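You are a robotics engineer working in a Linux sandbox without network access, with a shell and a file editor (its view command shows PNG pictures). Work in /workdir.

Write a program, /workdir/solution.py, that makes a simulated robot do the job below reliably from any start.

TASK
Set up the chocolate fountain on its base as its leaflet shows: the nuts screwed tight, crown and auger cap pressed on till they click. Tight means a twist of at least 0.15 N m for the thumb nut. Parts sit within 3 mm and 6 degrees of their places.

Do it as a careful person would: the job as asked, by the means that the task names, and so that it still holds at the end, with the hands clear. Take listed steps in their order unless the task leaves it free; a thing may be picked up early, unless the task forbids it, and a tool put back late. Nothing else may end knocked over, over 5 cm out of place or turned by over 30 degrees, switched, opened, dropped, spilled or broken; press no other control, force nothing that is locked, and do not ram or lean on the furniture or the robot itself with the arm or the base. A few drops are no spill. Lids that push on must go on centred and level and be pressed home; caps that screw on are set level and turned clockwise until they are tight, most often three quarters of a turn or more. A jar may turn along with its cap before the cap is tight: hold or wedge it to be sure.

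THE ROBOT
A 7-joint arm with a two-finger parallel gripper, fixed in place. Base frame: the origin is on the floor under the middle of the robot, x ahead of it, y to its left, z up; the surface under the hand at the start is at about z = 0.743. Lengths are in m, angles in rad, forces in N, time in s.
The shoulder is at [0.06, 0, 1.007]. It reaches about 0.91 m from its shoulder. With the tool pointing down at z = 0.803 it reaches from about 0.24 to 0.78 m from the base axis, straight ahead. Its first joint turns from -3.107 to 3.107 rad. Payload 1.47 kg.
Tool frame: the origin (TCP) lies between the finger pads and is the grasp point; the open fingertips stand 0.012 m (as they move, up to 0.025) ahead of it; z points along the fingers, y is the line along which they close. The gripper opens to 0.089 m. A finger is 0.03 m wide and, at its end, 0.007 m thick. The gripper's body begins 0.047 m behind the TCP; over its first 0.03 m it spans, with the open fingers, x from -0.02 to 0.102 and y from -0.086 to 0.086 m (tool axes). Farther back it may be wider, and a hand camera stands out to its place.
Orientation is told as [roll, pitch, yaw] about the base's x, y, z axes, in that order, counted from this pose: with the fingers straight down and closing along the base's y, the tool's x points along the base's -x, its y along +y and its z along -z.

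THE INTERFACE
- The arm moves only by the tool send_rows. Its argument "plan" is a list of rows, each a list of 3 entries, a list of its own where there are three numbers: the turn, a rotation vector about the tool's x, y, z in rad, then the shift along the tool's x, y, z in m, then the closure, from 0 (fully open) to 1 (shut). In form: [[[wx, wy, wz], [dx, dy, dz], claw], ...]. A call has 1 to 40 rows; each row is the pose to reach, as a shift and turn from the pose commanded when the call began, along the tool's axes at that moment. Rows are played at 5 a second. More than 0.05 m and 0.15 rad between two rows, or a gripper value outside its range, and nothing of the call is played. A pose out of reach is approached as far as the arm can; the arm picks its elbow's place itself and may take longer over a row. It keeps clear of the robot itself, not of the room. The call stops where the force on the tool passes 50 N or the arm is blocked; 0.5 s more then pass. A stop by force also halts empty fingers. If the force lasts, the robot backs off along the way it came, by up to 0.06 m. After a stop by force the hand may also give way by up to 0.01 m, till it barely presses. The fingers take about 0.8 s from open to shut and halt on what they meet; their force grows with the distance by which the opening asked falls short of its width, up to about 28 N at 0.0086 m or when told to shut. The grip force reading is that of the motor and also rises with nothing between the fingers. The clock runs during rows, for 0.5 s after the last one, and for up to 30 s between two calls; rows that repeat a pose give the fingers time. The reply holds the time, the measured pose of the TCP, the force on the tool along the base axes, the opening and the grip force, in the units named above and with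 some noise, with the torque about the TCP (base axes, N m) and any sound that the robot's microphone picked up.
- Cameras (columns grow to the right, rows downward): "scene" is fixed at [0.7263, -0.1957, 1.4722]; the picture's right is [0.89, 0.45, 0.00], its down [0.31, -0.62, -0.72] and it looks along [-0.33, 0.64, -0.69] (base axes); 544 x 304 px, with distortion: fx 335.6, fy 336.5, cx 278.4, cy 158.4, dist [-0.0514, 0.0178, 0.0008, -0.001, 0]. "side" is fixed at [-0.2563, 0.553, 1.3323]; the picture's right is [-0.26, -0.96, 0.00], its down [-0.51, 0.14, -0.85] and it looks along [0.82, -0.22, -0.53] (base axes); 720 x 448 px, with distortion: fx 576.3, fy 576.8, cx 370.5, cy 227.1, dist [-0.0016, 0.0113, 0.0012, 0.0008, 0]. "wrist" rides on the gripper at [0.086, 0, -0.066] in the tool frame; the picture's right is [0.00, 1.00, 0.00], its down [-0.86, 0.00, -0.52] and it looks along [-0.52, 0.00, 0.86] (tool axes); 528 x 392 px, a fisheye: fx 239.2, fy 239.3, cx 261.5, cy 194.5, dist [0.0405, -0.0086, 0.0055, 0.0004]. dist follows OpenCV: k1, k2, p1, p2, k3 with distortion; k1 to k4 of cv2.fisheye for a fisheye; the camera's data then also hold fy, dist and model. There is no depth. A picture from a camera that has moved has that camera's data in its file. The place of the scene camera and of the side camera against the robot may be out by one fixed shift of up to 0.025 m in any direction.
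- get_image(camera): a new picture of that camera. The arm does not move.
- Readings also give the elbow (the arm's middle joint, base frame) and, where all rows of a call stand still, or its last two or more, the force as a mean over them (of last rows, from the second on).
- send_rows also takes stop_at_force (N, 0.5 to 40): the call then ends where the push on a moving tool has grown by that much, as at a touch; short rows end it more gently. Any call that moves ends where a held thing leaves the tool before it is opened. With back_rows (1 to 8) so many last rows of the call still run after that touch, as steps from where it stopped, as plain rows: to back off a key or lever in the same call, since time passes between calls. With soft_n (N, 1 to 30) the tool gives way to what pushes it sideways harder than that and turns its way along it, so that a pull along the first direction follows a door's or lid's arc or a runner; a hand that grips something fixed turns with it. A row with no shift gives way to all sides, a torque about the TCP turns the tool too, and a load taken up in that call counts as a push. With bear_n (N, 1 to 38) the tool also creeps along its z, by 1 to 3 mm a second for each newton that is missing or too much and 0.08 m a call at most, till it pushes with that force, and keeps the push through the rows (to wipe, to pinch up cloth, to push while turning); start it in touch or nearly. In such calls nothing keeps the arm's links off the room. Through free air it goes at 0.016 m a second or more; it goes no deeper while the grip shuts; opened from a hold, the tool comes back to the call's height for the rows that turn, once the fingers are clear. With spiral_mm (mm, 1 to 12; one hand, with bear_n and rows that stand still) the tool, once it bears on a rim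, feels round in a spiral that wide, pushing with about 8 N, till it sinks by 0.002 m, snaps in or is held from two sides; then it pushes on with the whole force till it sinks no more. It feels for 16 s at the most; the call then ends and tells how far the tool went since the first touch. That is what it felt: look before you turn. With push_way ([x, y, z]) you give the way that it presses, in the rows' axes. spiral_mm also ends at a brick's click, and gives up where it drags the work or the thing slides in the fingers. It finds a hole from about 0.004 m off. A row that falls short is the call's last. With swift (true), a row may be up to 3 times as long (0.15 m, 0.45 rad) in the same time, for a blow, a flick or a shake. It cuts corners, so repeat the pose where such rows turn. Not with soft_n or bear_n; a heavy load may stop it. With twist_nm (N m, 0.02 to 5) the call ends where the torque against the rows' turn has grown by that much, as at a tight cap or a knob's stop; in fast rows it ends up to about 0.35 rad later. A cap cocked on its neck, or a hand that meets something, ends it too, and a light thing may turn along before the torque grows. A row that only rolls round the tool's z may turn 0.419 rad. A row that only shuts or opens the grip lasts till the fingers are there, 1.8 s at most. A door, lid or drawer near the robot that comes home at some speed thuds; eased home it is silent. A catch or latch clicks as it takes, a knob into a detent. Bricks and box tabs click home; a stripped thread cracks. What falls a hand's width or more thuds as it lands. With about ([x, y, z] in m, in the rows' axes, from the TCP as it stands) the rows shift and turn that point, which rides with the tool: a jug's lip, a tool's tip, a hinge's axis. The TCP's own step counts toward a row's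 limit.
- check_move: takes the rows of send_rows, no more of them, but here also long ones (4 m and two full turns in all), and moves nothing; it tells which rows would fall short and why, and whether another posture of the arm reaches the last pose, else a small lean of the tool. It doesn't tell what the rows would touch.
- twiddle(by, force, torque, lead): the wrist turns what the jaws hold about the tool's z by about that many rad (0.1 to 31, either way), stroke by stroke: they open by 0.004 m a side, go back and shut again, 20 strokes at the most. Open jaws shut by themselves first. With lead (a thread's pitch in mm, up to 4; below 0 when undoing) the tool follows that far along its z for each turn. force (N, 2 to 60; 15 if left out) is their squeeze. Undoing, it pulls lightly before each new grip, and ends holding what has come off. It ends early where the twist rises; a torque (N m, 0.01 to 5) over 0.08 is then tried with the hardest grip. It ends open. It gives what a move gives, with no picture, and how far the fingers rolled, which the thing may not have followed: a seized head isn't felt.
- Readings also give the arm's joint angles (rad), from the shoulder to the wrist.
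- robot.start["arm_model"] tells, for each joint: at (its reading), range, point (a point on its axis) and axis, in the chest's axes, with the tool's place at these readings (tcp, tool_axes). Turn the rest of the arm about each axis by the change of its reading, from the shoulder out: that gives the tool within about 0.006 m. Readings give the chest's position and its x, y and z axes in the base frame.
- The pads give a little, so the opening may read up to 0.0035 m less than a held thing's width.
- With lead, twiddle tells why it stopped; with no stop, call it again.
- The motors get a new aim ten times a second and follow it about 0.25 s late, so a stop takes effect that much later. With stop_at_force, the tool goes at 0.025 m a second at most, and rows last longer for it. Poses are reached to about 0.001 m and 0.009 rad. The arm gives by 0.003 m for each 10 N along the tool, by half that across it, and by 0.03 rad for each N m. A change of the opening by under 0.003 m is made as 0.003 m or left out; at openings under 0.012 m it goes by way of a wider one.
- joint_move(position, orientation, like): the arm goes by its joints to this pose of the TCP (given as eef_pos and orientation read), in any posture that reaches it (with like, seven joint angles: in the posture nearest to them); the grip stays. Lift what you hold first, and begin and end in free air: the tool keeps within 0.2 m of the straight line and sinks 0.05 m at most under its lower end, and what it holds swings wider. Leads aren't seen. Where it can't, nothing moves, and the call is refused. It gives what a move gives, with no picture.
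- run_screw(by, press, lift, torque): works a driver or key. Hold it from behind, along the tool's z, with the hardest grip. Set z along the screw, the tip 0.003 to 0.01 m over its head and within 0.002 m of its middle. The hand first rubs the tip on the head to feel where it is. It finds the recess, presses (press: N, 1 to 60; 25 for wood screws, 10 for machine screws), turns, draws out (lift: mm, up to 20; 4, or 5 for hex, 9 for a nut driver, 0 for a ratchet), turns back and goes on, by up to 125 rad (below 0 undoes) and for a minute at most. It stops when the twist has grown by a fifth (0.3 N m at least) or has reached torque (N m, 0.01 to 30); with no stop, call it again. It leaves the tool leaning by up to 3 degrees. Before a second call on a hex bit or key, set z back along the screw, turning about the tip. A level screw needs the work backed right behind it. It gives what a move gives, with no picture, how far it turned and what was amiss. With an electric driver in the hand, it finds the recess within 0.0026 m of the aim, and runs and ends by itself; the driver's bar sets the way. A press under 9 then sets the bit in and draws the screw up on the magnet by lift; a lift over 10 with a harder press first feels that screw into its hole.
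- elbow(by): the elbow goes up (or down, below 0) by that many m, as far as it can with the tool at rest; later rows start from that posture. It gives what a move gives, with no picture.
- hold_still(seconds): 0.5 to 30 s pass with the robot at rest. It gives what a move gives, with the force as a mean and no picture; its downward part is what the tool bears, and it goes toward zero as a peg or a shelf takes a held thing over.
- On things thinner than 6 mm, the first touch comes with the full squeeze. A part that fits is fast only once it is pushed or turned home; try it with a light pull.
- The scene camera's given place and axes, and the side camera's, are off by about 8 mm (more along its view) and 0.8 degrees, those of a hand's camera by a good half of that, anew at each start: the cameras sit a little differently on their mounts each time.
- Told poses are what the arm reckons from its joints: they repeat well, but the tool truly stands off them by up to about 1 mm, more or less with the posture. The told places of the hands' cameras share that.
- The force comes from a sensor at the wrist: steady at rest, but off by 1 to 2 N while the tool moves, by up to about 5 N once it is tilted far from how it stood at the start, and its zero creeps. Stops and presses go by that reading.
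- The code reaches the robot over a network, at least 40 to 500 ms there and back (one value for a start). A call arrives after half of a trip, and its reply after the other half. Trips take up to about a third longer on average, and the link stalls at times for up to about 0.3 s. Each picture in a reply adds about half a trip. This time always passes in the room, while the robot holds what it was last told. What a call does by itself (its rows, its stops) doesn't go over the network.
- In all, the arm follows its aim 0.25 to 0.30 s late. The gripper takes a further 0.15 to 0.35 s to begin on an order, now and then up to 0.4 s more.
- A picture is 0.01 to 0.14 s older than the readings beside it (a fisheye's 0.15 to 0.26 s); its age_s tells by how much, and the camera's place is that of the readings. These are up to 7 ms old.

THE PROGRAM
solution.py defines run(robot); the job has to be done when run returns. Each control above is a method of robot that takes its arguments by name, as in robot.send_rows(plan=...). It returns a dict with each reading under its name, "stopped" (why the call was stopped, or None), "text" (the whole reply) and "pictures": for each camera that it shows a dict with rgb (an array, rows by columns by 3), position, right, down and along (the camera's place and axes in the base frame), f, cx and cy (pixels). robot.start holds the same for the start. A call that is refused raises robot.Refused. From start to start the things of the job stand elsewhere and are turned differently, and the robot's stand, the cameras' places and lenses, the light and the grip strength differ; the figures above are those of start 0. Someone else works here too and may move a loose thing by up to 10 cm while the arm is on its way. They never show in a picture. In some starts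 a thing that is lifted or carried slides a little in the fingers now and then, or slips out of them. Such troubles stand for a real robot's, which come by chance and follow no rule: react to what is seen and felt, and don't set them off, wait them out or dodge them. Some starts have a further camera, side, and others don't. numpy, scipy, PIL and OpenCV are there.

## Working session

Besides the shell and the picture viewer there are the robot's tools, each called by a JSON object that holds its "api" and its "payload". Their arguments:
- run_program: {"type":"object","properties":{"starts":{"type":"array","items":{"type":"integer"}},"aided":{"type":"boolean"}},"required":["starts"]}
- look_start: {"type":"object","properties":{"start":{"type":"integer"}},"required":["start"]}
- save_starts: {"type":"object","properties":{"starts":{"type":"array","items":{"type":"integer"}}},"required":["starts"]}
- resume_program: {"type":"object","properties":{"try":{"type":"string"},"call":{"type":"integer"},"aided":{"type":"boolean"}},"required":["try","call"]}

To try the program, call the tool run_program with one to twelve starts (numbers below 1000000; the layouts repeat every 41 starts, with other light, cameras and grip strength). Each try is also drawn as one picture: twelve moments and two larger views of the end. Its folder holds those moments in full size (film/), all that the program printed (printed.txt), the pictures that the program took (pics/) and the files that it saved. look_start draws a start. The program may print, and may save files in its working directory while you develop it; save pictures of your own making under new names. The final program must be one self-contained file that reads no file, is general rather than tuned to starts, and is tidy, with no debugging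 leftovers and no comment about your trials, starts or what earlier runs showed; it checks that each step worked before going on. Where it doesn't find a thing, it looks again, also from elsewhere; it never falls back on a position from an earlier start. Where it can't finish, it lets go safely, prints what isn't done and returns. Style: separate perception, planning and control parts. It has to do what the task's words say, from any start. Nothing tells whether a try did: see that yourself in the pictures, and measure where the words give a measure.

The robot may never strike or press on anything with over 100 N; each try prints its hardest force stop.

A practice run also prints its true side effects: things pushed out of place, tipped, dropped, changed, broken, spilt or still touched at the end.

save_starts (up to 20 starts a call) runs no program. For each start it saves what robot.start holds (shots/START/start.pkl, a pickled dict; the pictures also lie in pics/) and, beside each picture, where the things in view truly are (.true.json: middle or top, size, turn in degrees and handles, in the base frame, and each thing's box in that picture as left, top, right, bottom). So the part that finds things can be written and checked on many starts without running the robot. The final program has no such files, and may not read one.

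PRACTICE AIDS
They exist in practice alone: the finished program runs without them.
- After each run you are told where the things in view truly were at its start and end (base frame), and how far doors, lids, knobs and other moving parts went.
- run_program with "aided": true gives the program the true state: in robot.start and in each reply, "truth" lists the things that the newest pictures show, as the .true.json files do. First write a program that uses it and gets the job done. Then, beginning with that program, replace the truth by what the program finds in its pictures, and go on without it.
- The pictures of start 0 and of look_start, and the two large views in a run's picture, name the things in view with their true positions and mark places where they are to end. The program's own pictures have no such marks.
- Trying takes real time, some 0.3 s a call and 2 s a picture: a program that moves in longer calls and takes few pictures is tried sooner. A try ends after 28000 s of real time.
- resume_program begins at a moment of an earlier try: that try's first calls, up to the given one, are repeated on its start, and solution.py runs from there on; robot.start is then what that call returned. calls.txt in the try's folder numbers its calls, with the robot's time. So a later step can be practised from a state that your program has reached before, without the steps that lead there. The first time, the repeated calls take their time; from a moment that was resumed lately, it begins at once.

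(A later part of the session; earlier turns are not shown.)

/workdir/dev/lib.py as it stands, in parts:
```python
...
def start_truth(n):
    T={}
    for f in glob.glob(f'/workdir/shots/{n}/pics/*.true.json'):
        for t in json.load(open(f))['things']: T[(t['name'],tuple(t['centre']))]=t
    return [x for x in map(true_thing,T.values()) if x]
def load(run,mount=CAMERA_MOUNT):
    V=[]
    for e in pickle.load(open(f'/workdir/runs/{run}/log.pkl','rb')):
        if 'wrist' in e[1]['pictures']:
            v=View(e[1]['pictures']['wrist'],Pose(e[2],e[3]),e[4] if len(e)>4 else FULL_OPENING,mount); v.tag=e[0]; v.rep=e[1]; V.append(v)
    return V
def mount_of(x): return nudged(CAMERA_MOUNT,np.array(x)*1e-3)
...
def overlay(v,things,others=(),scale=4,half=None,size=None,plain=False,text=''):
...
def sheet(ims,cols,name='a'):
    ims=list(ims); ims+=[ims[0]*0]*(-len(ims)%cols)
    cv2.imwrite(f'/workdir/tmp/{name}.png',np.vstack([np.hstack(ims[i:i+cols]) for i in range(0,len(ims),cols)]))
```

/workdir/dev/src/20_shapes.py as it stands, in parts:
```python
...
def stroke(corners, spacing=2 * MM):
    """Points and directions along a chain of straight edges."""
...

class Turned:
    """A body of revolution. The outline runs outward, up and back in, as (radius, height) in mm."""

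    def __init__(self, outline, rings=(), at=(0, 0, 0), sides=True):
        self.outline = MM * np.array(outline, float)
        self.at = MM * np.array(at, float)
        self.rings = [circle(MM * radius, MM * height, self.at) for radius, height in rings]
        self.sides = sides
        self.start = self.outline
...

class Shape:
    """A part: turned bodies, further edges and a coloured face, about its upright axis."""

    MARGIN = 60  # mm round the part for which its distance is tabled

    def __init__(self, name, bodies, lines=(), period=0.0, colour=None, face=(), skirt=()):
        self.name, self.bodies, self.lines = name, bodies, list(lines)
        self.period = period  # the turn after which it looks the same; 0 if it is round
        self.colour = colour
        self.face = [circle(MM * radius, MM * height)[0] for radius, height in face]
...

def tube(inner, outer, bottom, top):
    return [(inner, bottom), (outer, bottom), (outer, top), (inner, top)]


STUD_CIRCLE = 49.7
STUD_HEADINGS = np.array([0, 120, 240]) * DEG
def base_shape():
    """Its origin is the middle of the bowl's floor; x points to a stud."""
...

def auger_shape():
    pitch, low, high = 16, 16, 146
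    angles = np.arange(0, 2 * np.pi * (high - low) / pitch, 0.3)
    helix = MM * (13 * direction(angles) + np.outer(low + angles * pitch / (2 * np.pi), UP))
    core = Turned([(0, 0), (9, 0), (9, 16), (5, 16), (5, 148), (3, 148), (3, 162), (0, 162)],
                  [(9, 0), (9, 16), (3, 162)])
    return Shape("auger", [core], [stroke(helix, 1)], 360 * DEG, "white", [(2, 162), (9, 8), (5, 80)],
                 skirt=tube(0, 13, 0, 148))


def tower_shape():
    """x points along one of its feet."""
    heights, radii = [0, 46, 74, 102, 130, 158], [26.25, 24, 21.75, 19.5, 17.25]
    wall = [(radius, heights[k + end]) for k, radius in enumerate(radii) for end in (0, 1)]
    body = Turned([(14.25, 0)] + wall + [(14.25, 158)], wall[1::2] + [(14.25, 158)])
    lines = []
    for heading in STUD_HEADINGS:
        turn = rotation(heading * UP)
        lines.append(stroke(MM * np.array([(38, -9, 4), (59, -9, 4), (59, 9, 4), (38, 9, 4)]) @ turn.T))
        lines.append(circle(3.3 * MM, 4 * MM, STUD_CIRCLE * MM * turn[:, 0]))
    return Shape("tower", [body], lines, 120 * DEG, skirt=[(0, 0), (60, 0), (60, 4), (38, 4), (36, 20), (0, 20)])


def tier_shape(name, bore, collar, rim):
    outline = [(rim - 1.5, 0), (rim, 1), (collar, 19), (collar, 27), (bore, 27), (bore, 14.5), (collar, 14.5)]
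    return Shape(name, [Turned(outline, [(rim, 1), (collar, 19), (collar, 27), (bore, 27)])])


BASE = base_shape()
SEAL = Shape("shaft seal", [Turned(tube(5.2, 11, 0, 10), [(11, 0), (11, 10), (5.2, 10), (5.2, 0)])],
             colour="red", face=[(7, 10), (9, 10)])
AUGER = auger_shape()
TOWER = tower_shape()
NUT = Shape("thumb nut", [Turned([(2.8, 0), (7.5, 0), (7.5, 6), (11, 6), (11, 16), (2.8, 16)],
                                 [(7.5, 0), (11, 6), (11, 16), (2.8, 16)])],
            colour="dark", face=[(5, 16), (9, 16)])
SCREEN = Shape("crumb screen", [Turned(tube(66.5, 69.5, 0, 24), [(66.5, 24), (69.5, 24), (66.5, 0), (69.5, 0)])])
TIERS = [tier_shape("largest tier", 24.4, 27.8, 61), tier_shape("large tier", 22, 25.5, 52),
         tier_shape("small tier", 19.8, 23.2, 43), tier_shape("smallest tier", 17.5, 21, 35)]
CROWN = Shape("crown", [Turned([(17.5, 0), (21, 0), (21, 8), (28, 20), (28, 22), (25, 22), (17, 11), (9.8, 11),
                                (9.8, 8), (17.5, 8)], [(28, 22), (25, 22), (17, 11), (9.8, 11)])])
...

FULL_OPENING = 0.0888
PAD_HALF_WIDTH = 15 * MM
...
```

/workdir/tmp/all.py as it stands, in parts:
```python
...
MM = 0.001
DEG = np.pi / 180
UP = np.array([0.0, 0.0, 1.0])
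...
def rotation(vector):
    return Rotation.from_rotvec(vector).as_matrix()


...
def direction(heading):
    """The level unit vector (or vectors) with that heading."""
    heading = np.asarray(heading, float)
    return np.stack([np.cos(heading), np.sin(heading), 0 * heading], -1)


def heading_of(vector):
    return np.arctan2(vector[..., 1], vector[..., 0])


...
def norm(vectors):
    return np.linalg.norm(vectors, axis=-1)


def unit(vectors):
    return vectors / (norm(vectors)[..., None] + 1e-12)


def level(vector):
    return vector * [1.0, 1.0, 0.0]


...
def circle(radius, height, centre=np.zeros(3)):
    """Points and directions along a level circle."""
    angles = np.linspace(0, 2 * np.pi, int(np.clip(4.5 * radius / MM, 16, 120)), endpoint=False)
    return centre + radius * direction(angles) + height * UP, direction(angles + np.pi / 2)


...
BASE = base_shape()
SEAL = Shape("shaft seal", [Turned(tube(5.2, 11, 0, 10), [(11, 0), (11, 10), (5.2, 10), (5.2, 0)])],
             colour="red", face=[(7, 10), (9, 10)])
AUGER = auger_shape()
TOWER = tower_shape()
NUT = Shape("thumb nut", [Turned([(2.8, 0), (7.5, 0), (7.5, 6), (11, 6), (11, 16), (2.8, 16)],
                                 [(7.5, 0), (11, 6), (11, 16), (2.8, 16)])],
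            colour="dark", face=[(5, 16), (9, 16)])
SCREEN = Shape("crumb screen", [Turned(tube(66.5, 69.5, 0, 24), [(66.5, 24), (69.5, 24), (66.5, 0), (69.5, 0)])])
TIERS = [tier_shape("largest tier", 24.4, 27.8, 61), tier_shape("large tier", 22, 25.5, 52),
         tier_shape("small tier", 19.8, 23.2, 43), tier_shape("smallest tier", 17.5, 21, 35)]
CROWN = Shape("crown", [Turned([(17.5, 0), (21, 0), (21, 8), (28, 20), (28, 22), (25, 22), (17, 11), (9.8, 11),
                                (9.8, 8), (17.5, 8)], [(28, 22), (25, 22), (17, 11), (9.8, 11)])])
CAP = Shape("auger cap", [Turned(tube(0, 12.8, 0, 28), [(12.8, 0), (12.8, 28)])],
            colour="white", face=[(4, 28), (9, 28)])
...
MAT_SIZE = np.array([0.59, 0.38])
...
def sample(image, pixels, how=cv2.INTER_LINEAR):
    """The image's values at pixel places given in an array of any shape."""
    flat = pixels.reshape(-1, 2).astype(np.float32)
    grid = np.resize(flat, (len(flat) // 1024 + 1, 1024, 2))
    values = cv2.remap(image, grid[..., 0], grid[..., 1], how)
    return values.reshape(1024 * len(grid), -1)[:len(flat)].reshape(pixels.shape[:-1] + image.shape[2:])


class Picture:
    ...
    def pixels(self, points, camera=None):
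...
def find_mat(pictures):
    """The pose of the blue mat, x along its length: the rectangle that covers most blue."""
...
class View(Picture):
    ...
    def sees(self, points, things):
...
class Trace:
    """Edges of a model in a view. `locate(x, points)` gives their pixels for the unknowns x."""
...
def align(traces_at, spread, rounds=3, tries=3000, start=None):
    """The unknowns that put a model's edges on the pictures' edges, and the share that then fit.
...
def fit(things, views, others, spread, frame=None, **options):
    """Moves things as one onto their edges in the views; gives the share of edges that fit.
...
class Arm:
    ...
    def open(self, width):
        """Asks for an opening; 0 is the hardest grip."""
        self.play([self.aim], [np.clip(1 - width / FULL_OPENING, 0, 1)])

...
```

View /workdir/tmp/a.png

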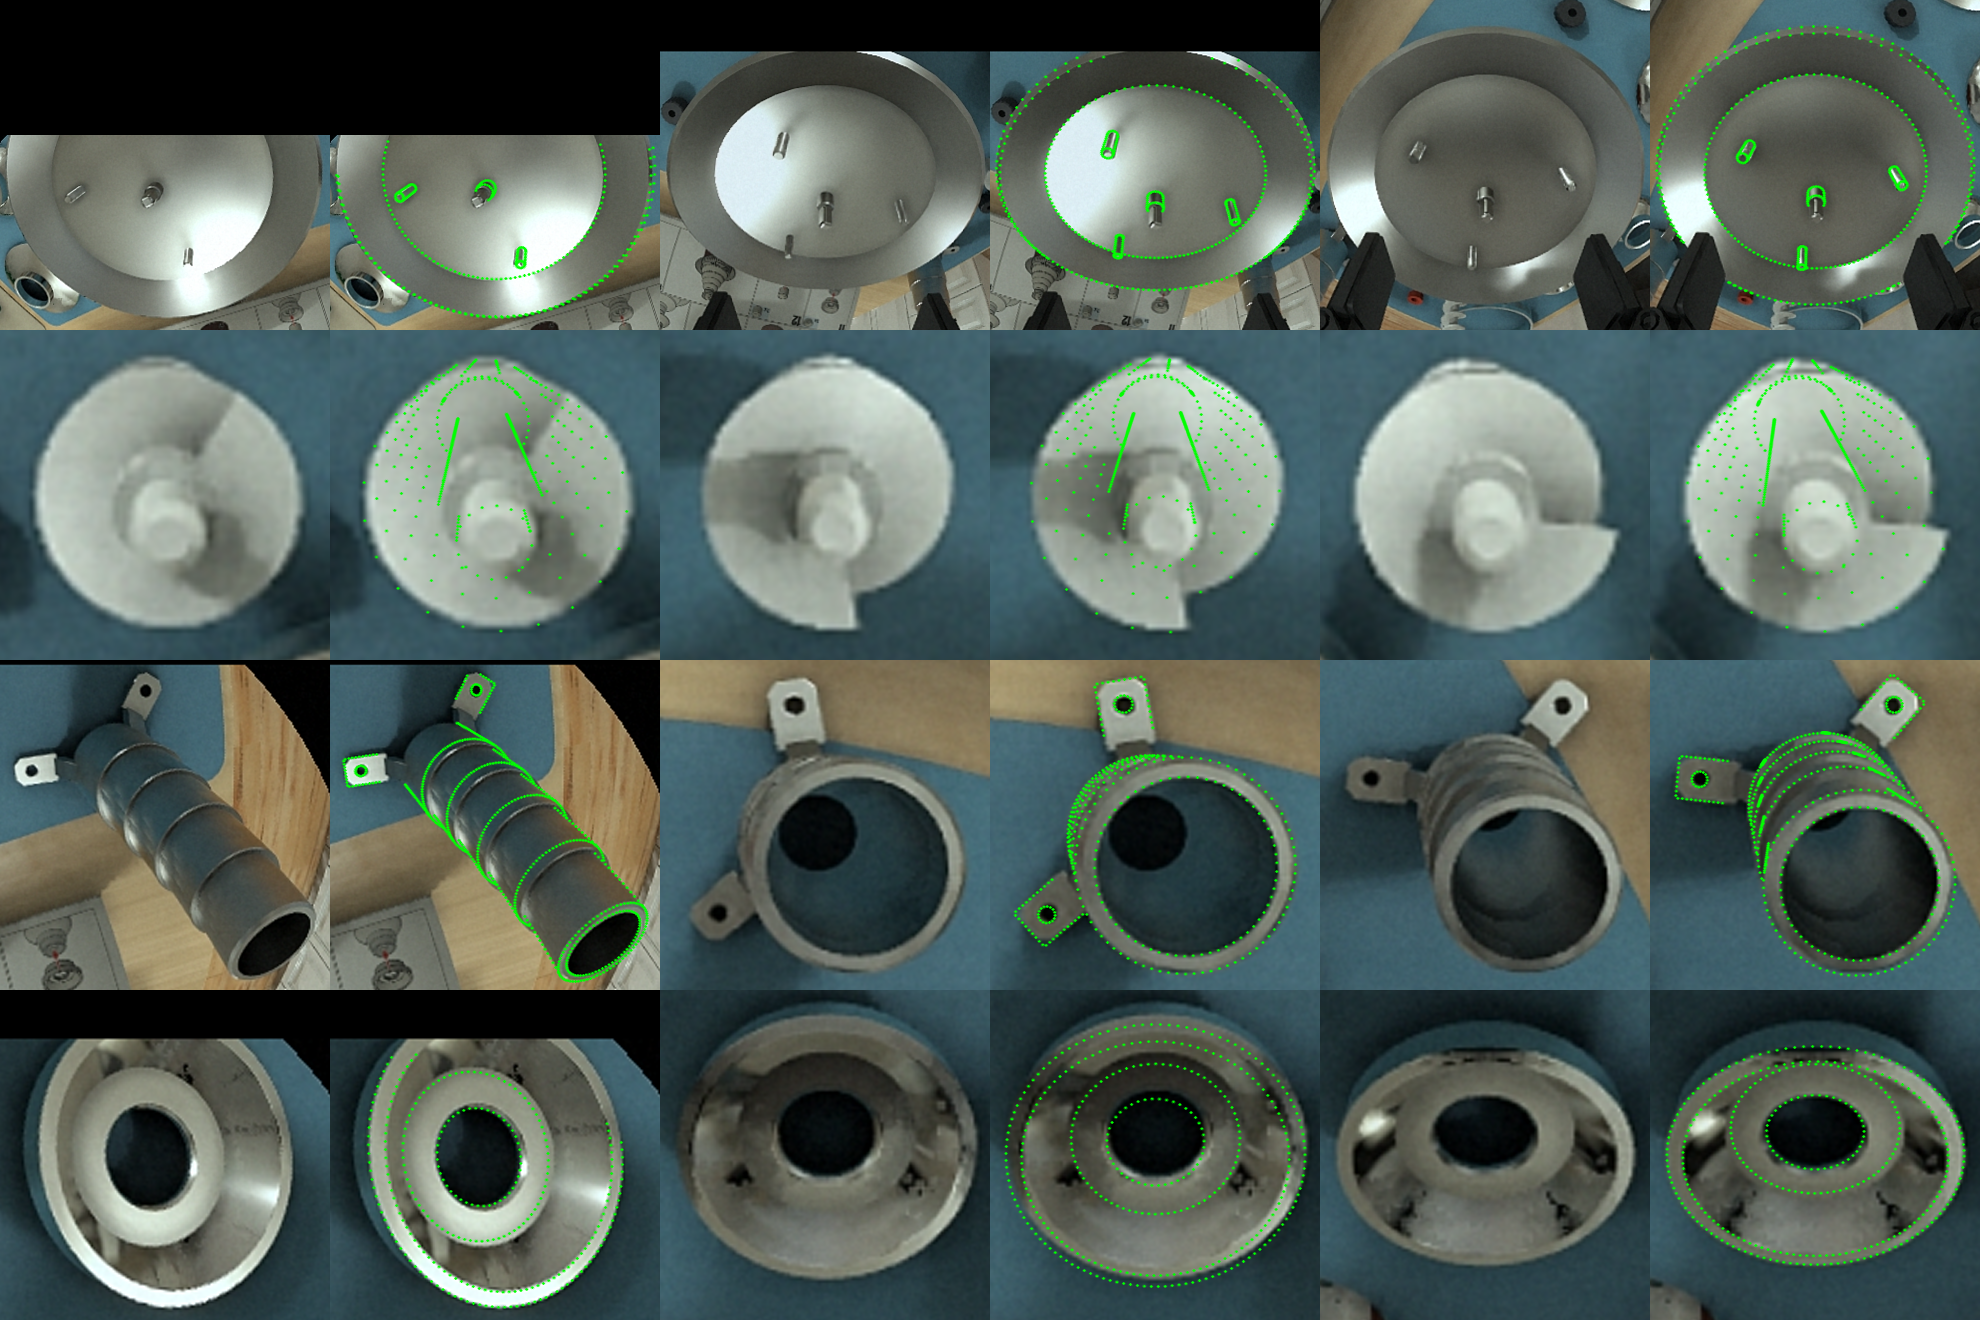

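```bash
cd /workdir && cat > dev/t11.py <<'E'
exec(open('/workdir/dev/lib.py').read())
m=mount_of([-1.4,-0.1,1.55,0.9,-4.7,-9.2]); V=load('005_start0',m)[5:]+load('006_start0',m)+load('004_start0',m); T=start_truth(0)
ims=[]
for name in sys.argv[1:]:
    th=[t for t in T if name in t.shape.name][0]; oth=[t for t in T if t is not th]; c=th.pose@(th.shape.top/2*UP)
    def ok(v): return v.sees(np.array([th.pose.p+.002*UP,c,th.pose@(th.shape.top*UP)]),oth).all()
    Vs=sorted([v for v in V if ok(v)],key=lambda v:-norm(level(v.camera.p-c))/norm(v.camera.p-c)**3)[:3]
    for v in Vs[:3]: ims+=[overlay(v,[th],oth,size=330,plain=True,text=v.tag),overlay(v,[th],oth,size=330)]
sheet(ims,6)
E
python3 dev/t11.py auger tower crown nut 'large tier'
```

```text
(no output)
```

View /workdir/tmp/a.png

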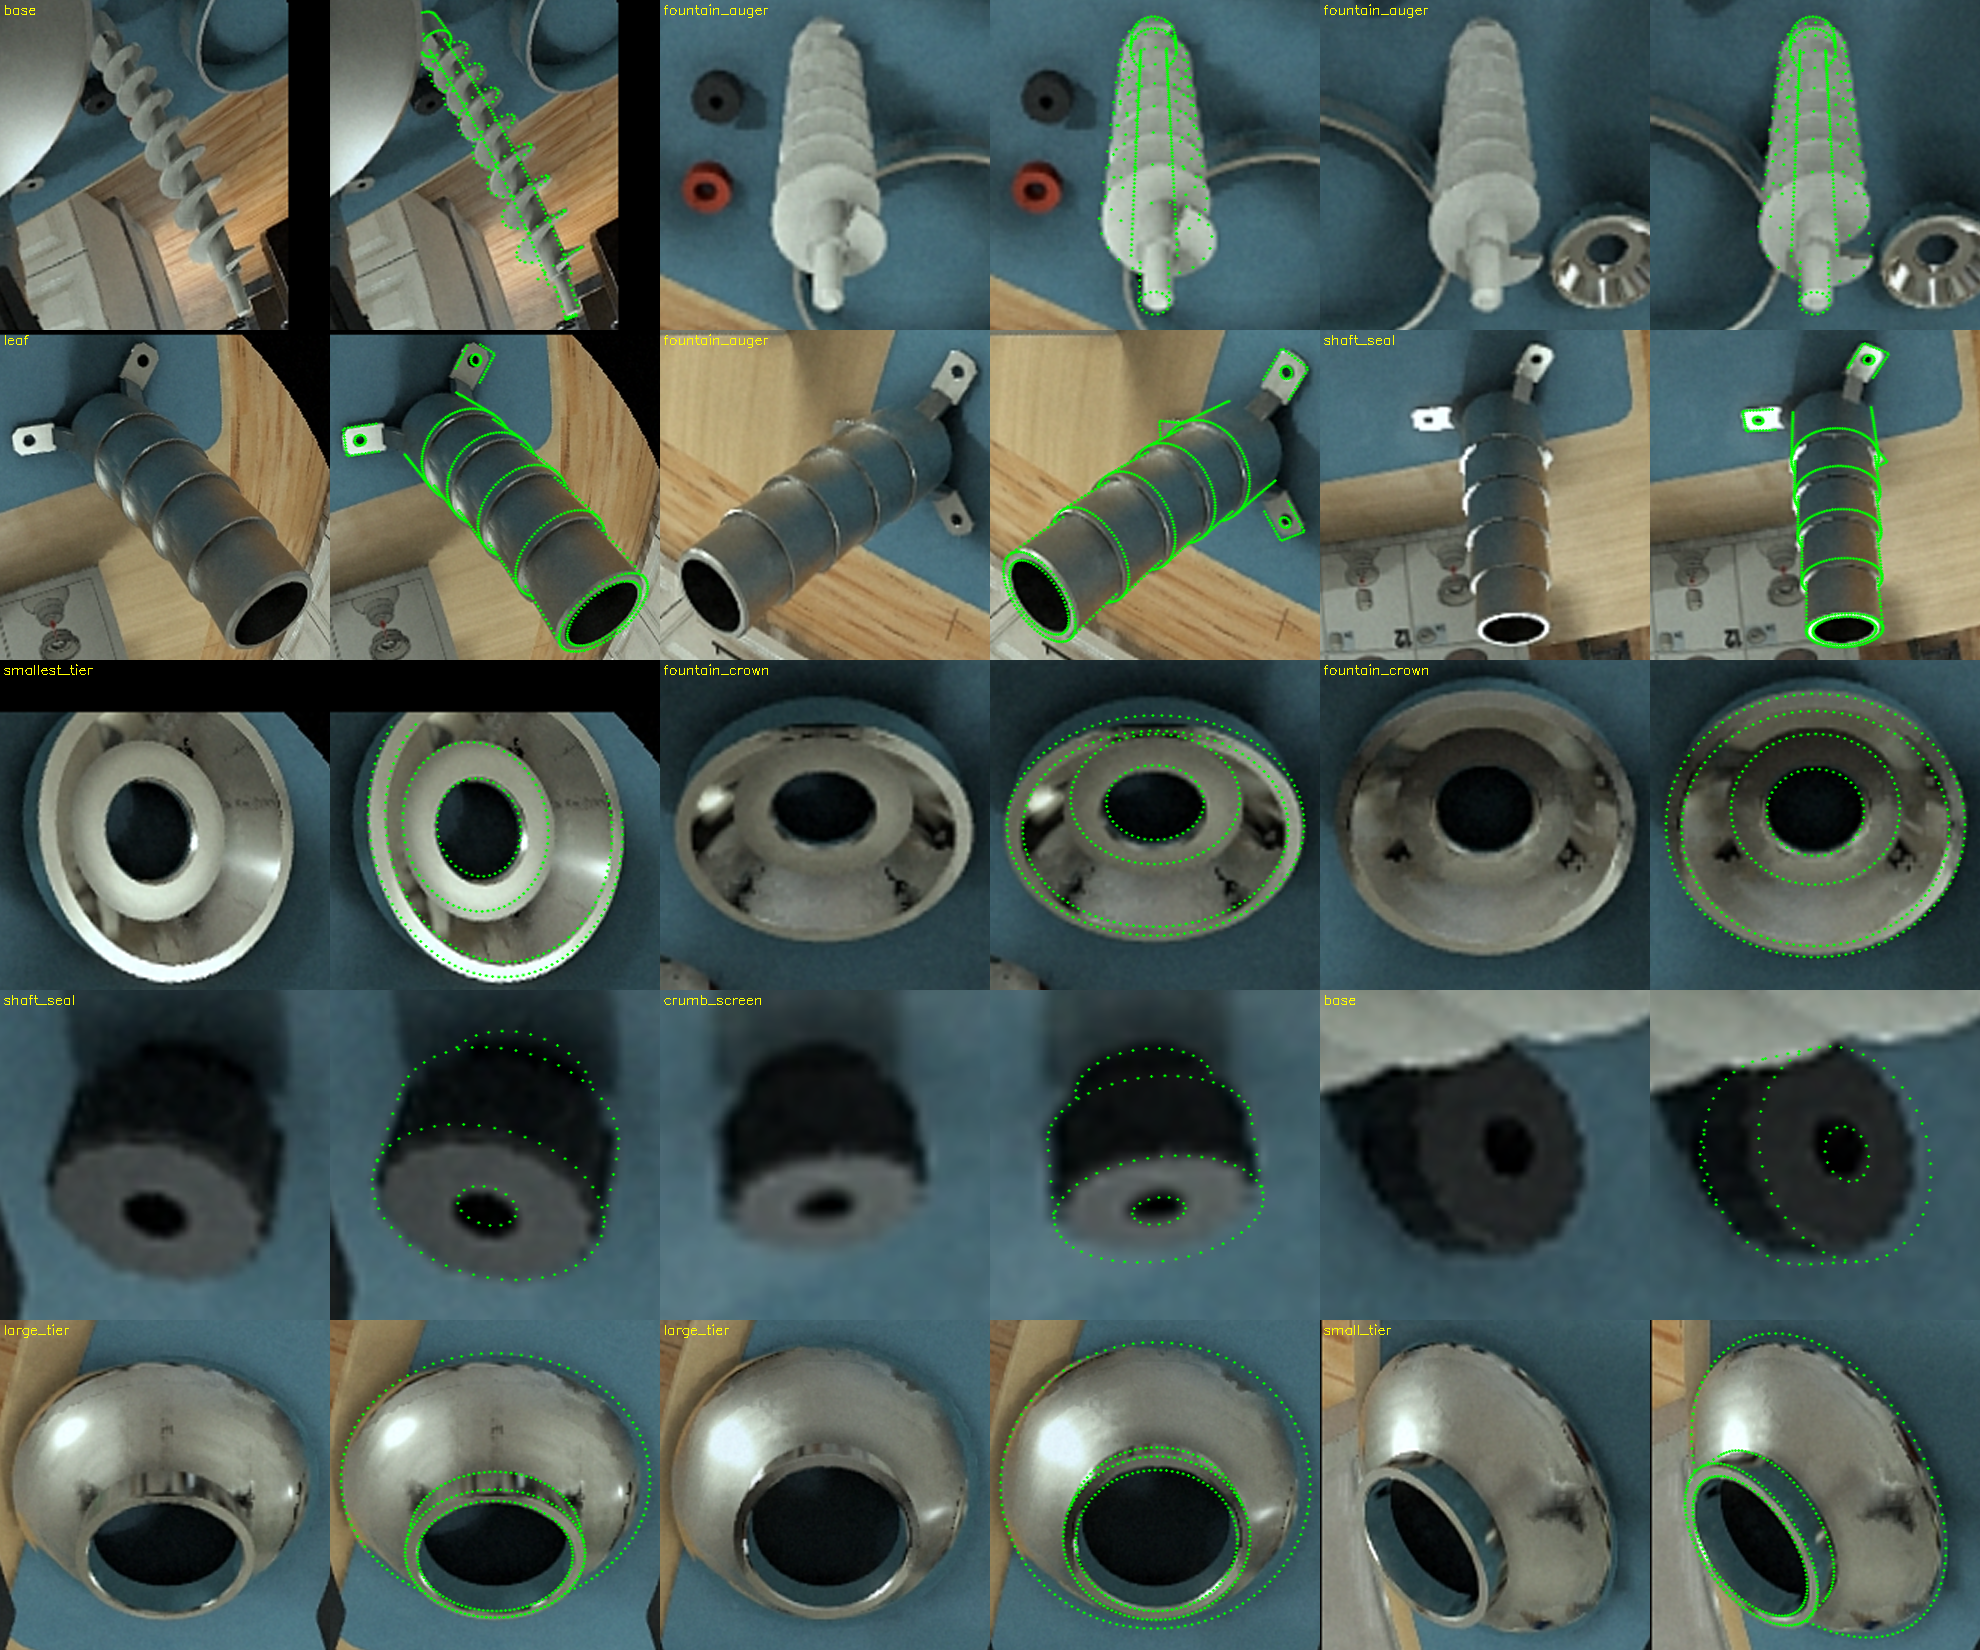

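```bash
cd /workdir && cat > dev/t12.py <<'E'
exec(open('/workdir/dev/lib.py').read())
def ringfit(th,V,oth,r,z,sp=(0.7,1.0)):
    def traces_at(x):
        for v in V:
            P,Tn=circle(r*MM+x[0],z*MM+x[1]); seen=v.sees(th.pose@P,oth+[th]); D=unit(level(P))[seen]
            def loc(x,pts,v=v): return v.pixels(th.pose@(pts+unit(level(pts))*x[0]+x[1]*UP))
            yield Trace(v,loc,circle(r*MM,z*MM)[0][seen],Tn[seen])
    x,s=align(traces_at,np.array(sp)*MM,tries=500); return r+x[0]*1e3,z+x[1]*1e3,s
sets=[(0,lambda m:load('005_start0',m)[5:]+load('006_start0',m)[:19]+load('004_start0',m)),(4,lambda m:load('006_start4',m)),(18,lambda m:load('006_start18',m))]
M={0:[-1.4,-0.1,1.55,0.9,-4.7,-9.2],4:[-0.78,3.95,4.1,-0.5,4.4,1.3],18:[3.6,3.45,1.65,-19.8,-1.4,-0.7]}
RINGS={BASE:[(70.8,0),(90.5,21.5),(93.5,19.5),(5,10),(5,0)],SEAL:[(11,0),(11,10),(5.2,10),(5.2,0)],NUT:[(7.5,0),(11,6),(11,16),(2.8,16)],CAP:[(12.8,0),(12.8,28)],
 CROWN:[(28,22),(25,22),(17,11),(9.8,11),(22,0),(9.8,8)],SCREEN:[(66.5,24),(69.5,24),(66.5,0),(69.5,0)],TOWER:[(26.25,12),(26.25,46),(24,46),(24,74),(21.75,102),(19.5,130),(17.25,158),(14.25,158)],AUGER:[(9,0),(3,162),(5,148)]}
for t,(b,c,r) in zip(TIERS,[(24.4,27.8,61),(22,25.5,52),(19.8,23.2,43),(17.5,21,35)]): RINGS[t]=[(r,0.5),(c,19),(c,27),(b,27),(b,14.5)]
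out={}
for n,ld in sets:
    m=mount_of(M[n]); V=ld(m); T=start_truth(n); print(n,len(V))
    for th in T:
        if th.tilt>0: continue
        oth=[t for t in T if t is not th]; c=th.pose@(th.shape.top*UP)
        Vs=sorted([v for v in V if v.sees(c[None],oth)[0] and norm(v.camera.p-c)<0.22],key=lambda v:norm(v.camera.p-c))[:8]
        if len(Vs)<3: continue
        fit([th],Vs,oth,[1.5*MM,1.5*MM,0,0,0,0.05 if th.shape.period else 0])
        for r,z in RINGS[th.shape]: out.setdefault((th.shape.name,r,z),[]).append(ringfit(th,Vs,oth,r,z))
last=None
for (name,r,z),v in sorted(out.items(),key=lambda k:k[0][0]):
    if name!=last: print(); print(name,end=': '); last=name
    v=np.array(v); print(f'({r},{z})->({np.median(v[:,0]):.2f},{np.median(v[:,1]):.2f}) s{v[:,2].mean():.2f} n{len(v)} sd{v[:,0].std():.1f}/{v[:,1].std():.1f}',end='; ')
E
python3 dev/t12.py
```

```text
0 63Traceback (most recent call last):
  File "/workdir/dev/t12.py", line 23, in <module>
    for r,z in RINGS[th.shape]: out.setdefault((th.shape.name,r,z),[]).append(ringfit(th,Vs,oth,r,z))
                                                                              ~~~~~~~^^^^^^^^^^^^^^^
  File "/workdir/dev/t12.py", line 8, in ringfit
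    x,s=align(traces_at,np.array(sp)*MM,tries=500); return r+x[0]*1e3,z+x[1]*1e3,s
        ~~~~~^^^^^^^^^^^^^^^^^^^^^^^^^^^^^^^^^^^^^
  File "/workdir/tmp/all.py", line 498, in align
    traces = [trace for trace in traces_at(x) if len(trace.points)]
                                 ~~~~~~~~~^^^
  File "/workdir/dev/t12.py", line 7, in traces_at
    yield Trace(v,loc,circle(r*MM,z*MM)[0][seen],Tn[seen])
                      ~~~~~~~~~~~~~~~~~~~~^^^^^^
IndexError: boolean index did not match indexed array along axis 0; size of axis is 22 but size of corresponding boolean axis is 19
```

```bash
cd /workdir && sed -i 's/P,Tn=circle(r\*MM+x\[0\],z\*MM+x\[1\]); seen/P,Tn=circle(r*MM,z*MM); seen/' dev/t12.py && python3 dev/t12.py
```

```text
0 63
4 23
18 23

auger: (9,0)->(9.11,0.56) s0.47 n1 sd0.0/0.0; (3,162)->(3.03,160.66) s0.59 n1 sd0.0/0.0; (5,148)->(4.90,146.21) s0.51 n1 sd0.0/0.0; 
auger cap: (12.8,0)->(12.64,1.65) s0.48 n1 sd0.0/0.0; (12.8,28)->(12.92,25.25) s0.59 n1 sd0.0/0.0; 
base: (70.8,0)->(70.86,0.41) s0.75 n3 sd0.0/0.5; (90.5,21.5)->(90.77,21.40) s0.67 n3 sd0.1/0.5; (93.5,19.5)->(93.78,19.33) s0.70 n3 sd0.1/0.4; (5,10)->(4.90,10.05) s0.63 n3 sd0.2/0.5; (5,0)->(4.77,-0.19) s0.77 n3 sd0.1/0.4; 
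crown: (28,22)->(28.03,21.69) s0.54 n1 sd0.0/0.0; (25,22)->(25.60,23.24) s0.40 n1 sd0.0/0.0; (17,11)->(17.93,11.70) s0.40 n1 sd0.0/0.0; (9.8,11)->(9.86,11.18) s0.53 n1 sd0.0/0.0; (22,0)->(20.78,0.67) s0.20 n1 sd0.0/0.0; (9.8,8)->(10.16,10.40) s0.48 n1 sd0.0/0.0; 
crumb screen: (66.5,24)->(66.41,23.70) s0.78 n1 sd0.0/0.0; (69.5,24)->(69.52,23.73) s0.75 n1 sd0.0/0.0; (66.5,0)->(66.93,-0.88) s0.56 n1 sd0.0/0.0; (69.5,0)->(69.32,-0.01) s0.73 n1 sd0.0/0.0; 
large tier: (52,0.5)->(50.74,3.20) s0.44 n1 sd0.0/0.0; (25.5,19)->(25.26,17.07) s0.62 n1 sd0.0/0.0; (25.5,27)->(25.41,27.34) s0.64 n1 sd0.0/0.0; (22,27)->(22.01,26.76) s0.75 n1 sd0.0/0.0; (22,14.5)->(22.08,15.66) s0.67 n1 sd0.0/0.0; 
small tier: (43,0.5)->(42.87,0.31) s0.42 n1 sd0.0/0.0; (23.2,19)->(23.22,17.24) s0.71 n1 sd0.0/0.0; (23.2,27)->(23.24,27.35) s0.66 n1 sd0.0/0.0; (19.8,27)->(19.93,26.66) s0.66 n1 sd0.0/0.0; (19.8,14.5)->(20.08,15.40) s0.64 n1 sd0.0/0.0; 
smallest tier: (35,0.5)->(34.65,1.23) s0.30 n1 sd0.0/0.0; (21,19)->(20.88,16.72) s0.59 n1 sd0.0/0.0; (21,27)->(20.97,27.01) s0.65 n1 sd0.0/0.0; (17.5,27)->(18.04,27.09) s0.60 n1 sd0.0/0.0; (17.5,14.5)->(17.72,15.12) s0.59 n1 sd0.0/0.0; 
thumb nut: (7.5,0)->(7.55,0.18) s0.36 n2 sd0.1/0.2; (11,6)->(10.67,6.02) s0.53 n2 sd0.1/0.2; (11,16)->(10.14,16.39) s0.55 n2 sd0.2/0.2; (2.8,16)->(3.10,16.33) s0.83 n2 sd0.0/0.1; 
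tower: (26.25,12)->(26.01,11.68) s0.51 n1 sd0.0/0.0; (26.25,46)->(25.79,49.73) s0.64 n1 sd0.0/0.0; (24,46)->(24.15,46.61) s0.52 n1 sd0.0/0.0; (24,74)->(23.41,78.94) s0.61 n1 sd0.0/0.0; (21.75,102)->(21.27,106.75) s0.64 n1 sd0.0/0.0; (19.5,130)->(19.17,133.27) s0.69 n1 sd0.0/0.0; (17.25,158)->(16.23,157.73) s0.75 n1 sd0.0/0.0; (14.25,158)->(14.15,157.71) s0.86 n1 sd0.0/0.0; 
```

```bash
cd /workdir && python3 - <<'E'
import re
p='dev/src/20_shapes.py'; s=open(p).read()
s=s.replace('''class Shape:
''','''class Flight:
    """The auger's screw blade. Its upper end points along x."""

    RADIUS, PITCH, BOTTOM, TOP = 13 * MM, 16 * MM, 17 * MM, 145 * MM

    def __init__(self):
        self.at = np.zeros(3)
        self.outline = np.array(tube(0, self.RADIUS, 0, self.TOP))
        angles = -np.arange(0, 2 * np.pi * (self.TOP - self.BOTTOM) / self.PITCH, 0.25)
        rim = self.RADIUS * direction(angles) + np.outer(self.TOP + angles / (2 * np.pi) * self.PITCH, UP)
        self.lines = [stroke(rim, 1), stroke([rim[0], rim[0] - [7 * MM, 0, 0]], 0.5 * MM)]

    def edges(self, eye):
        return self.lines

    def hides(self, eye, points):
        way = unit(eye - points)
        reach = 2 * self.RADIUS / np.maximum(norm(level(way)), 0.2)
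        nearest = np.maximum(-(level(points) * way).sum(1) / (norm(level(way)) ** 2 + 1e-6) - reach / 2, 2 * MM)
        path = points[:, None] + (nearest[:, None] + np.outer(reach, np.linspace(0, 1, 16)))[..., None] * way[:, None]
        inside = (norm(level(path)) < self.RADIUS - 0.3 * MM) & (path[..., 2] < self.TOP) & (path[..., 2] > self.BOTTOM)
        sheet = np.floor((path[..., 2] - self.TOP) / self.PITCH - np.unwrap(heading_of(path)) / (2 * np.pi))
        return ((np.diff(sheet) != 0) & inside[:, 1:] & inside[:, :-1]).any(1)


class Shape:
''')
a=s.index('def auger_shape'); b=s.index('FULL_OPENING =')
s=s[:a]+'''def auger_shape():
    core = Turned([(0, 0), (9, 0), (9, 16), (5, 16), (5, 146), (3, 146), (3, 161), (2, 162), (0, 162)],
                  [(9, 0), (5, 146), (3, 161)])
    return Shape("auger", [core, Flight()], period=360 * DEG, colour="white", face=[(1.5, 162), (8, 140)])


def tower_shape():
    """x points along one of its feet."""
    heights, radii = [12, 50, 78, 106, 134, 157], [26.1, 23.8, 21.6, 19.4, 17.1]
    wall = [(radius, heights[k + end]) for k, radius in enumerate(radii) for end in (0, 1)]
    ledges = [(radius - 0.3, height) for radius, height in wall[1:-1:2]]
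    body = Turned([(14.2, 12)] + wall + [(16.2, 158), (14.2, 158)], [wall[0], (16.2, 158), (14.2, 158)] + ledges)
    lines = []
    for heading in STUD_HEADINGS:
        turn = rotation(heading * UP)
        for side in (-1, 1):
            foot = [(38, 8.5 * side, 3.5), (55, 8.5 * side, 3.5), (59, 5 * side, 3.5), (59, 0, 3.5)]
            lines.append(stroke(MM * np.array(foot) @ turn.T, 1.3 * MM))
        lines.append(circle(3.3 * MM, 3.5 * MM, STUD_CIRCLE * MM * turn[:, 0]))
    return Shape("tower", [body], lines, 120 * DEG, skirt=[(0, 0), (60, 0), (60, 4), (38, 4), (28, 20), (0, 20)])


def tier_shape(name, bore, collar, rim):
    """The skirt mirrors what is round it, so only the collar's edges are relied on."""
    skirt = [(rim - 1.5, 0), (rim, 1), ((2 * rim + collar) / 3, 9.5), (collar, 17)]
    rings = [(collar, 17), (collar, 27), (bore, 27), (bore, 15.4)]
    return Shape(name, [Turned(skirt + rings[1:], rings)])


BASE = base_shape()
SEAL = Shape("shaft seal", [Turned(tube(5.2, 11, 0, 10), [(11, 0), (11, 10), (5.2, 10), (5.2, 0)])],
             colour="red", face=[(7, 10), (9, 10)])
AUGER = auger_shape()
TOWER = tower_shape()
NUT = Shape("thumb nut", [Turned([(3.1, 0), (7.5, 0), (7.5, 6), (10.6, 6), (10.6, 16), (3.1, 16)],
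                                 [(7.5, 0), (10.6, 6), (10.4, 16), (3.1, 16)])],
            colour="dark", face=[(5, 16), (8.5, 16)])
SCREEN = Shape("crumb screen", [Turned(tube(66.5, 69.5, 0, 24), tube(66.5, 69.5, 0, 24))])
TIERS = [tier_shape("largest tier", 24.3, 27.7, 61), tier_shape("large tier", 22.1, 25.4, 52),
         tier_shape("small tier", 19.9, 23.2, 43), tier_shape("smallest tier", 17.7, 21, 35)]
CROWN = Shape("crown", [Turned([(17.5, 0), (21, 0), (21, 8), (28, 20), (28, 22), (25.2, 22), (17.6, 11), (9.9, 11),
                                (9.9, 8), (17.5, 8)], [(28, 22), (25.2, 22), (17.6, 11), (9.9, 11)], sides=False)])
CAP = Shape("auger cap", [Turned([(0, 0), (12.9, 0), (12.9, 25.5), (11, 28), (0, 28)], [(12.9, 0), (12.9, 25.5)])],
            colour="white", face=[(4, 28), (9, 28)])

'''+s[b:]
t=s[s.index('def tube('):s.index('STUD_CIRCLE =')]; s=s.replace(t,''); s=s.replace('class Turned:',t+'class Turned:')
open(p,'w').write(s)
E
cat > dev/t13.py <<'E'
exec(open('/workdir/dev/lib.py').read())
M=pickle.load(open('/workdir/tmp/mounts.pkl','rb'))
for n in (0,1,2,5,6,7,8):
    V=load(f'021_start{n}',mount_of(M[n])); T=start_truth(n); mat=find_mat(V[:7]); G=mat@np.c_[np.random.uniform(-1,1,(3000,2))*MAT_SIZE/2.1,np.zeros(3000)]
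    mc=[np.median(sample(v.rgb,v.pixels(G[v.sees(G,T)])),0) for v in V]; print(n,'mat',np.min(mc,0),np.max(mc,0))
    for th in T:
        if th.shape.colour:
            P=th.pose@np.concatenate(th.shape.face); C=[]
            for v,c in zip(V,mc):
                s=v.sees(P,T)
                if s.mean()>.5: C.append(np.median(sample(v.rgb,v.pixels(P[s])),0)/np.median(mc,0)[1])
            C=np.array(C); print('   ',th.shape.name,len(C),'G',C[:,1].min().round(2),C[:,1].max().round(2),'R/G',(C[:,0]/C[:,1]).min().round(2),(C[:,0]/C[:,1]).max().round(2),'B/G',(C[:,2]/C[:,1]).min().round(2),(C[:,2]/C[:,1]).max().round(2),end='')
    print()
E
python3 dev/t13.py
```

```text
0 mat [52. 79. 88.] [ 66.  99. 109.]
    shaft seal 8 G 0.45 0.64 R/G 1.54 2.32 B/G 0.76 0.88    auger 5 G 1.7 1.89 R/G 0.92 0.94 B/G 0.93 0.97    thumb nut 6 G 0.33 0.61 R/G 0.73 0.9 B/G 1.0 1.05    thumb nut 4 G 0.46 0.88 R/G 0.85 0.9 B/G 0.98 1.03    thumb nut 5 G 0.46 0.69 R/G 0.92 0.96 B/G 0.93 0.98    auger cap 5 G 1.81 1.98 R/G 0.94 0.96 B/G 0.93 0.94
1 mat [51. 69. 74.] [64. 86. 91.]
    shaft seal 6 G 0.59 0.86 R/G 1.89 2.58 B/G 0.67 0.8    auger 4 G 1.76 2.31 R/G 1.01 1.05 B/G 0.89 0.92    thumb nut 6 G 0.37 0.85 R/G 0.96 1.0 B/G 0.94 0.98    thumb nut 6 G 0.34 0.48 R/G 0.94 1.0 B/G 0.95 1.0    thumb nut 7 G 0.38 0.47 R/G 0.94 1.03 B/G 0.94 0.99    auger cap 5 G 1.8 2.25 R/G 1.03 1.04 B/G 0.89 0.9
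2 mat [66. 92. 96.] [ 75. 101. 107.]
    shaft seal 5 G 0.6 0.67 R/G 2.02 2.4 B/G 0.74 0.84    auger 5 G 1.51 1.76 R/G 1.02 1.04 B/G 0.89 0.91    thumb nut 6 G 0.35 0.44 R/G 0.94 1.04 B/G 0.9 0.94    thumb nut 7 G 0.4 0.5 R/G 0.95 1.05 B/G 0.92 0.97    thumb nut 6 G 0.35 0.5 R/G 0.91 0.99 B/G 0.94 0.97    auger cap 7 G 1.85 2.14 R/G 1.02 1.03 B/G 0.89 0.91
5 mat [52. 73. 75.] [64. 89. 92.]
    shaft seal 5 G 0.55 0.63 R/G 2.04 2.48 B/G 0.67 0.79    auger 4 G 1.65 1.87 R/G 0.94 1.02 B/G 0.9 0.92    thumb nut 5 G 0.41 0.74 R/G 0.94 1.0 B/G 0.92 0.96    thumb nut 6 G 0.37 0.57 R/G 0.94 1.04 B/G 0.81 0.91    thumb nut 8 G 0.4 0.55 R/G 0.86 0.96 B/G 0.88 0.96    auger cap 7 G 1.87 2.11 R/G 0.99 1.01 B/G 0.88 0.89
6 mat [ 76. 106. 117.] [ 89. 124. 136.]
    shaft seal 6 G 0.53 0.66 R/G 2.03 2.42 B/G 0.74 0.83    auger 4 G 1.74 1.88 R/G 0.98 1.0 B/G 0.95 0.95    thumb nut 7 G 0.42 0.58 R/G 0.93 0.97 B/G 0.98 1.02    thumb nut 6 G 0.45 0.68 R/G 0.88 0.95 B/G 0.98 1.03    thumb nut 6 G 0.44 0.75 R/G 0.98 1.02 B/G 0.94 0.97    auger cap 5 G 1.86 2.13 R/G 0.99 1.0 B/G 0.93 0.94
7 mat [58. 84. 92.] [ 65.  93. 102.]
    shaft seal 7 G 0.59 0.63 R/G 2.09 2.34 B/G 0.74 0.83    auger 5 G 1.65 1.93 R/G 0.94 1.01 B/G 0.91 0.98    thumb nut 6 G 0.42 0.49 R/G 0.89 0.94 B/G 0.97 1.02    thumb nut 8 G 0.41 0.55 R/G 0.77 0.94 B/G 0.85 1.04    thumb nut 7 G 0.36 0.64 R/G 0.88 0.94 B/G 0.99 1.03    auger cap 6 G 1.99 2.09 R/G 0.97 0.99 B/G 0.92 0.93
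8 mat [ 71.  96. 102.] [ 85. 117. 124.]
    shaft seal 6 G 0.35 0.48 R/G 1.91 2.44 B/G 0.72 0.84    auger 5 G 1.56 1.98 R/G 1.01 1.02 B/G 0.91 0.92    thumb nut 6 G 0.43 0.58 R/G 0.92 0.97 B/G 0.96 0.99    thumb nut 7 G 0.41 0.61 R/G 0.93 0.97 B/G 0.95 0.98    thumb nut 6 G 0.43 0.62 R/G 1.0 1.14 B/G 0.83 0.96    auger cap 6 G 1.79 2.11 R/G 1.0 1.01 B/G 0.92 0.93
```

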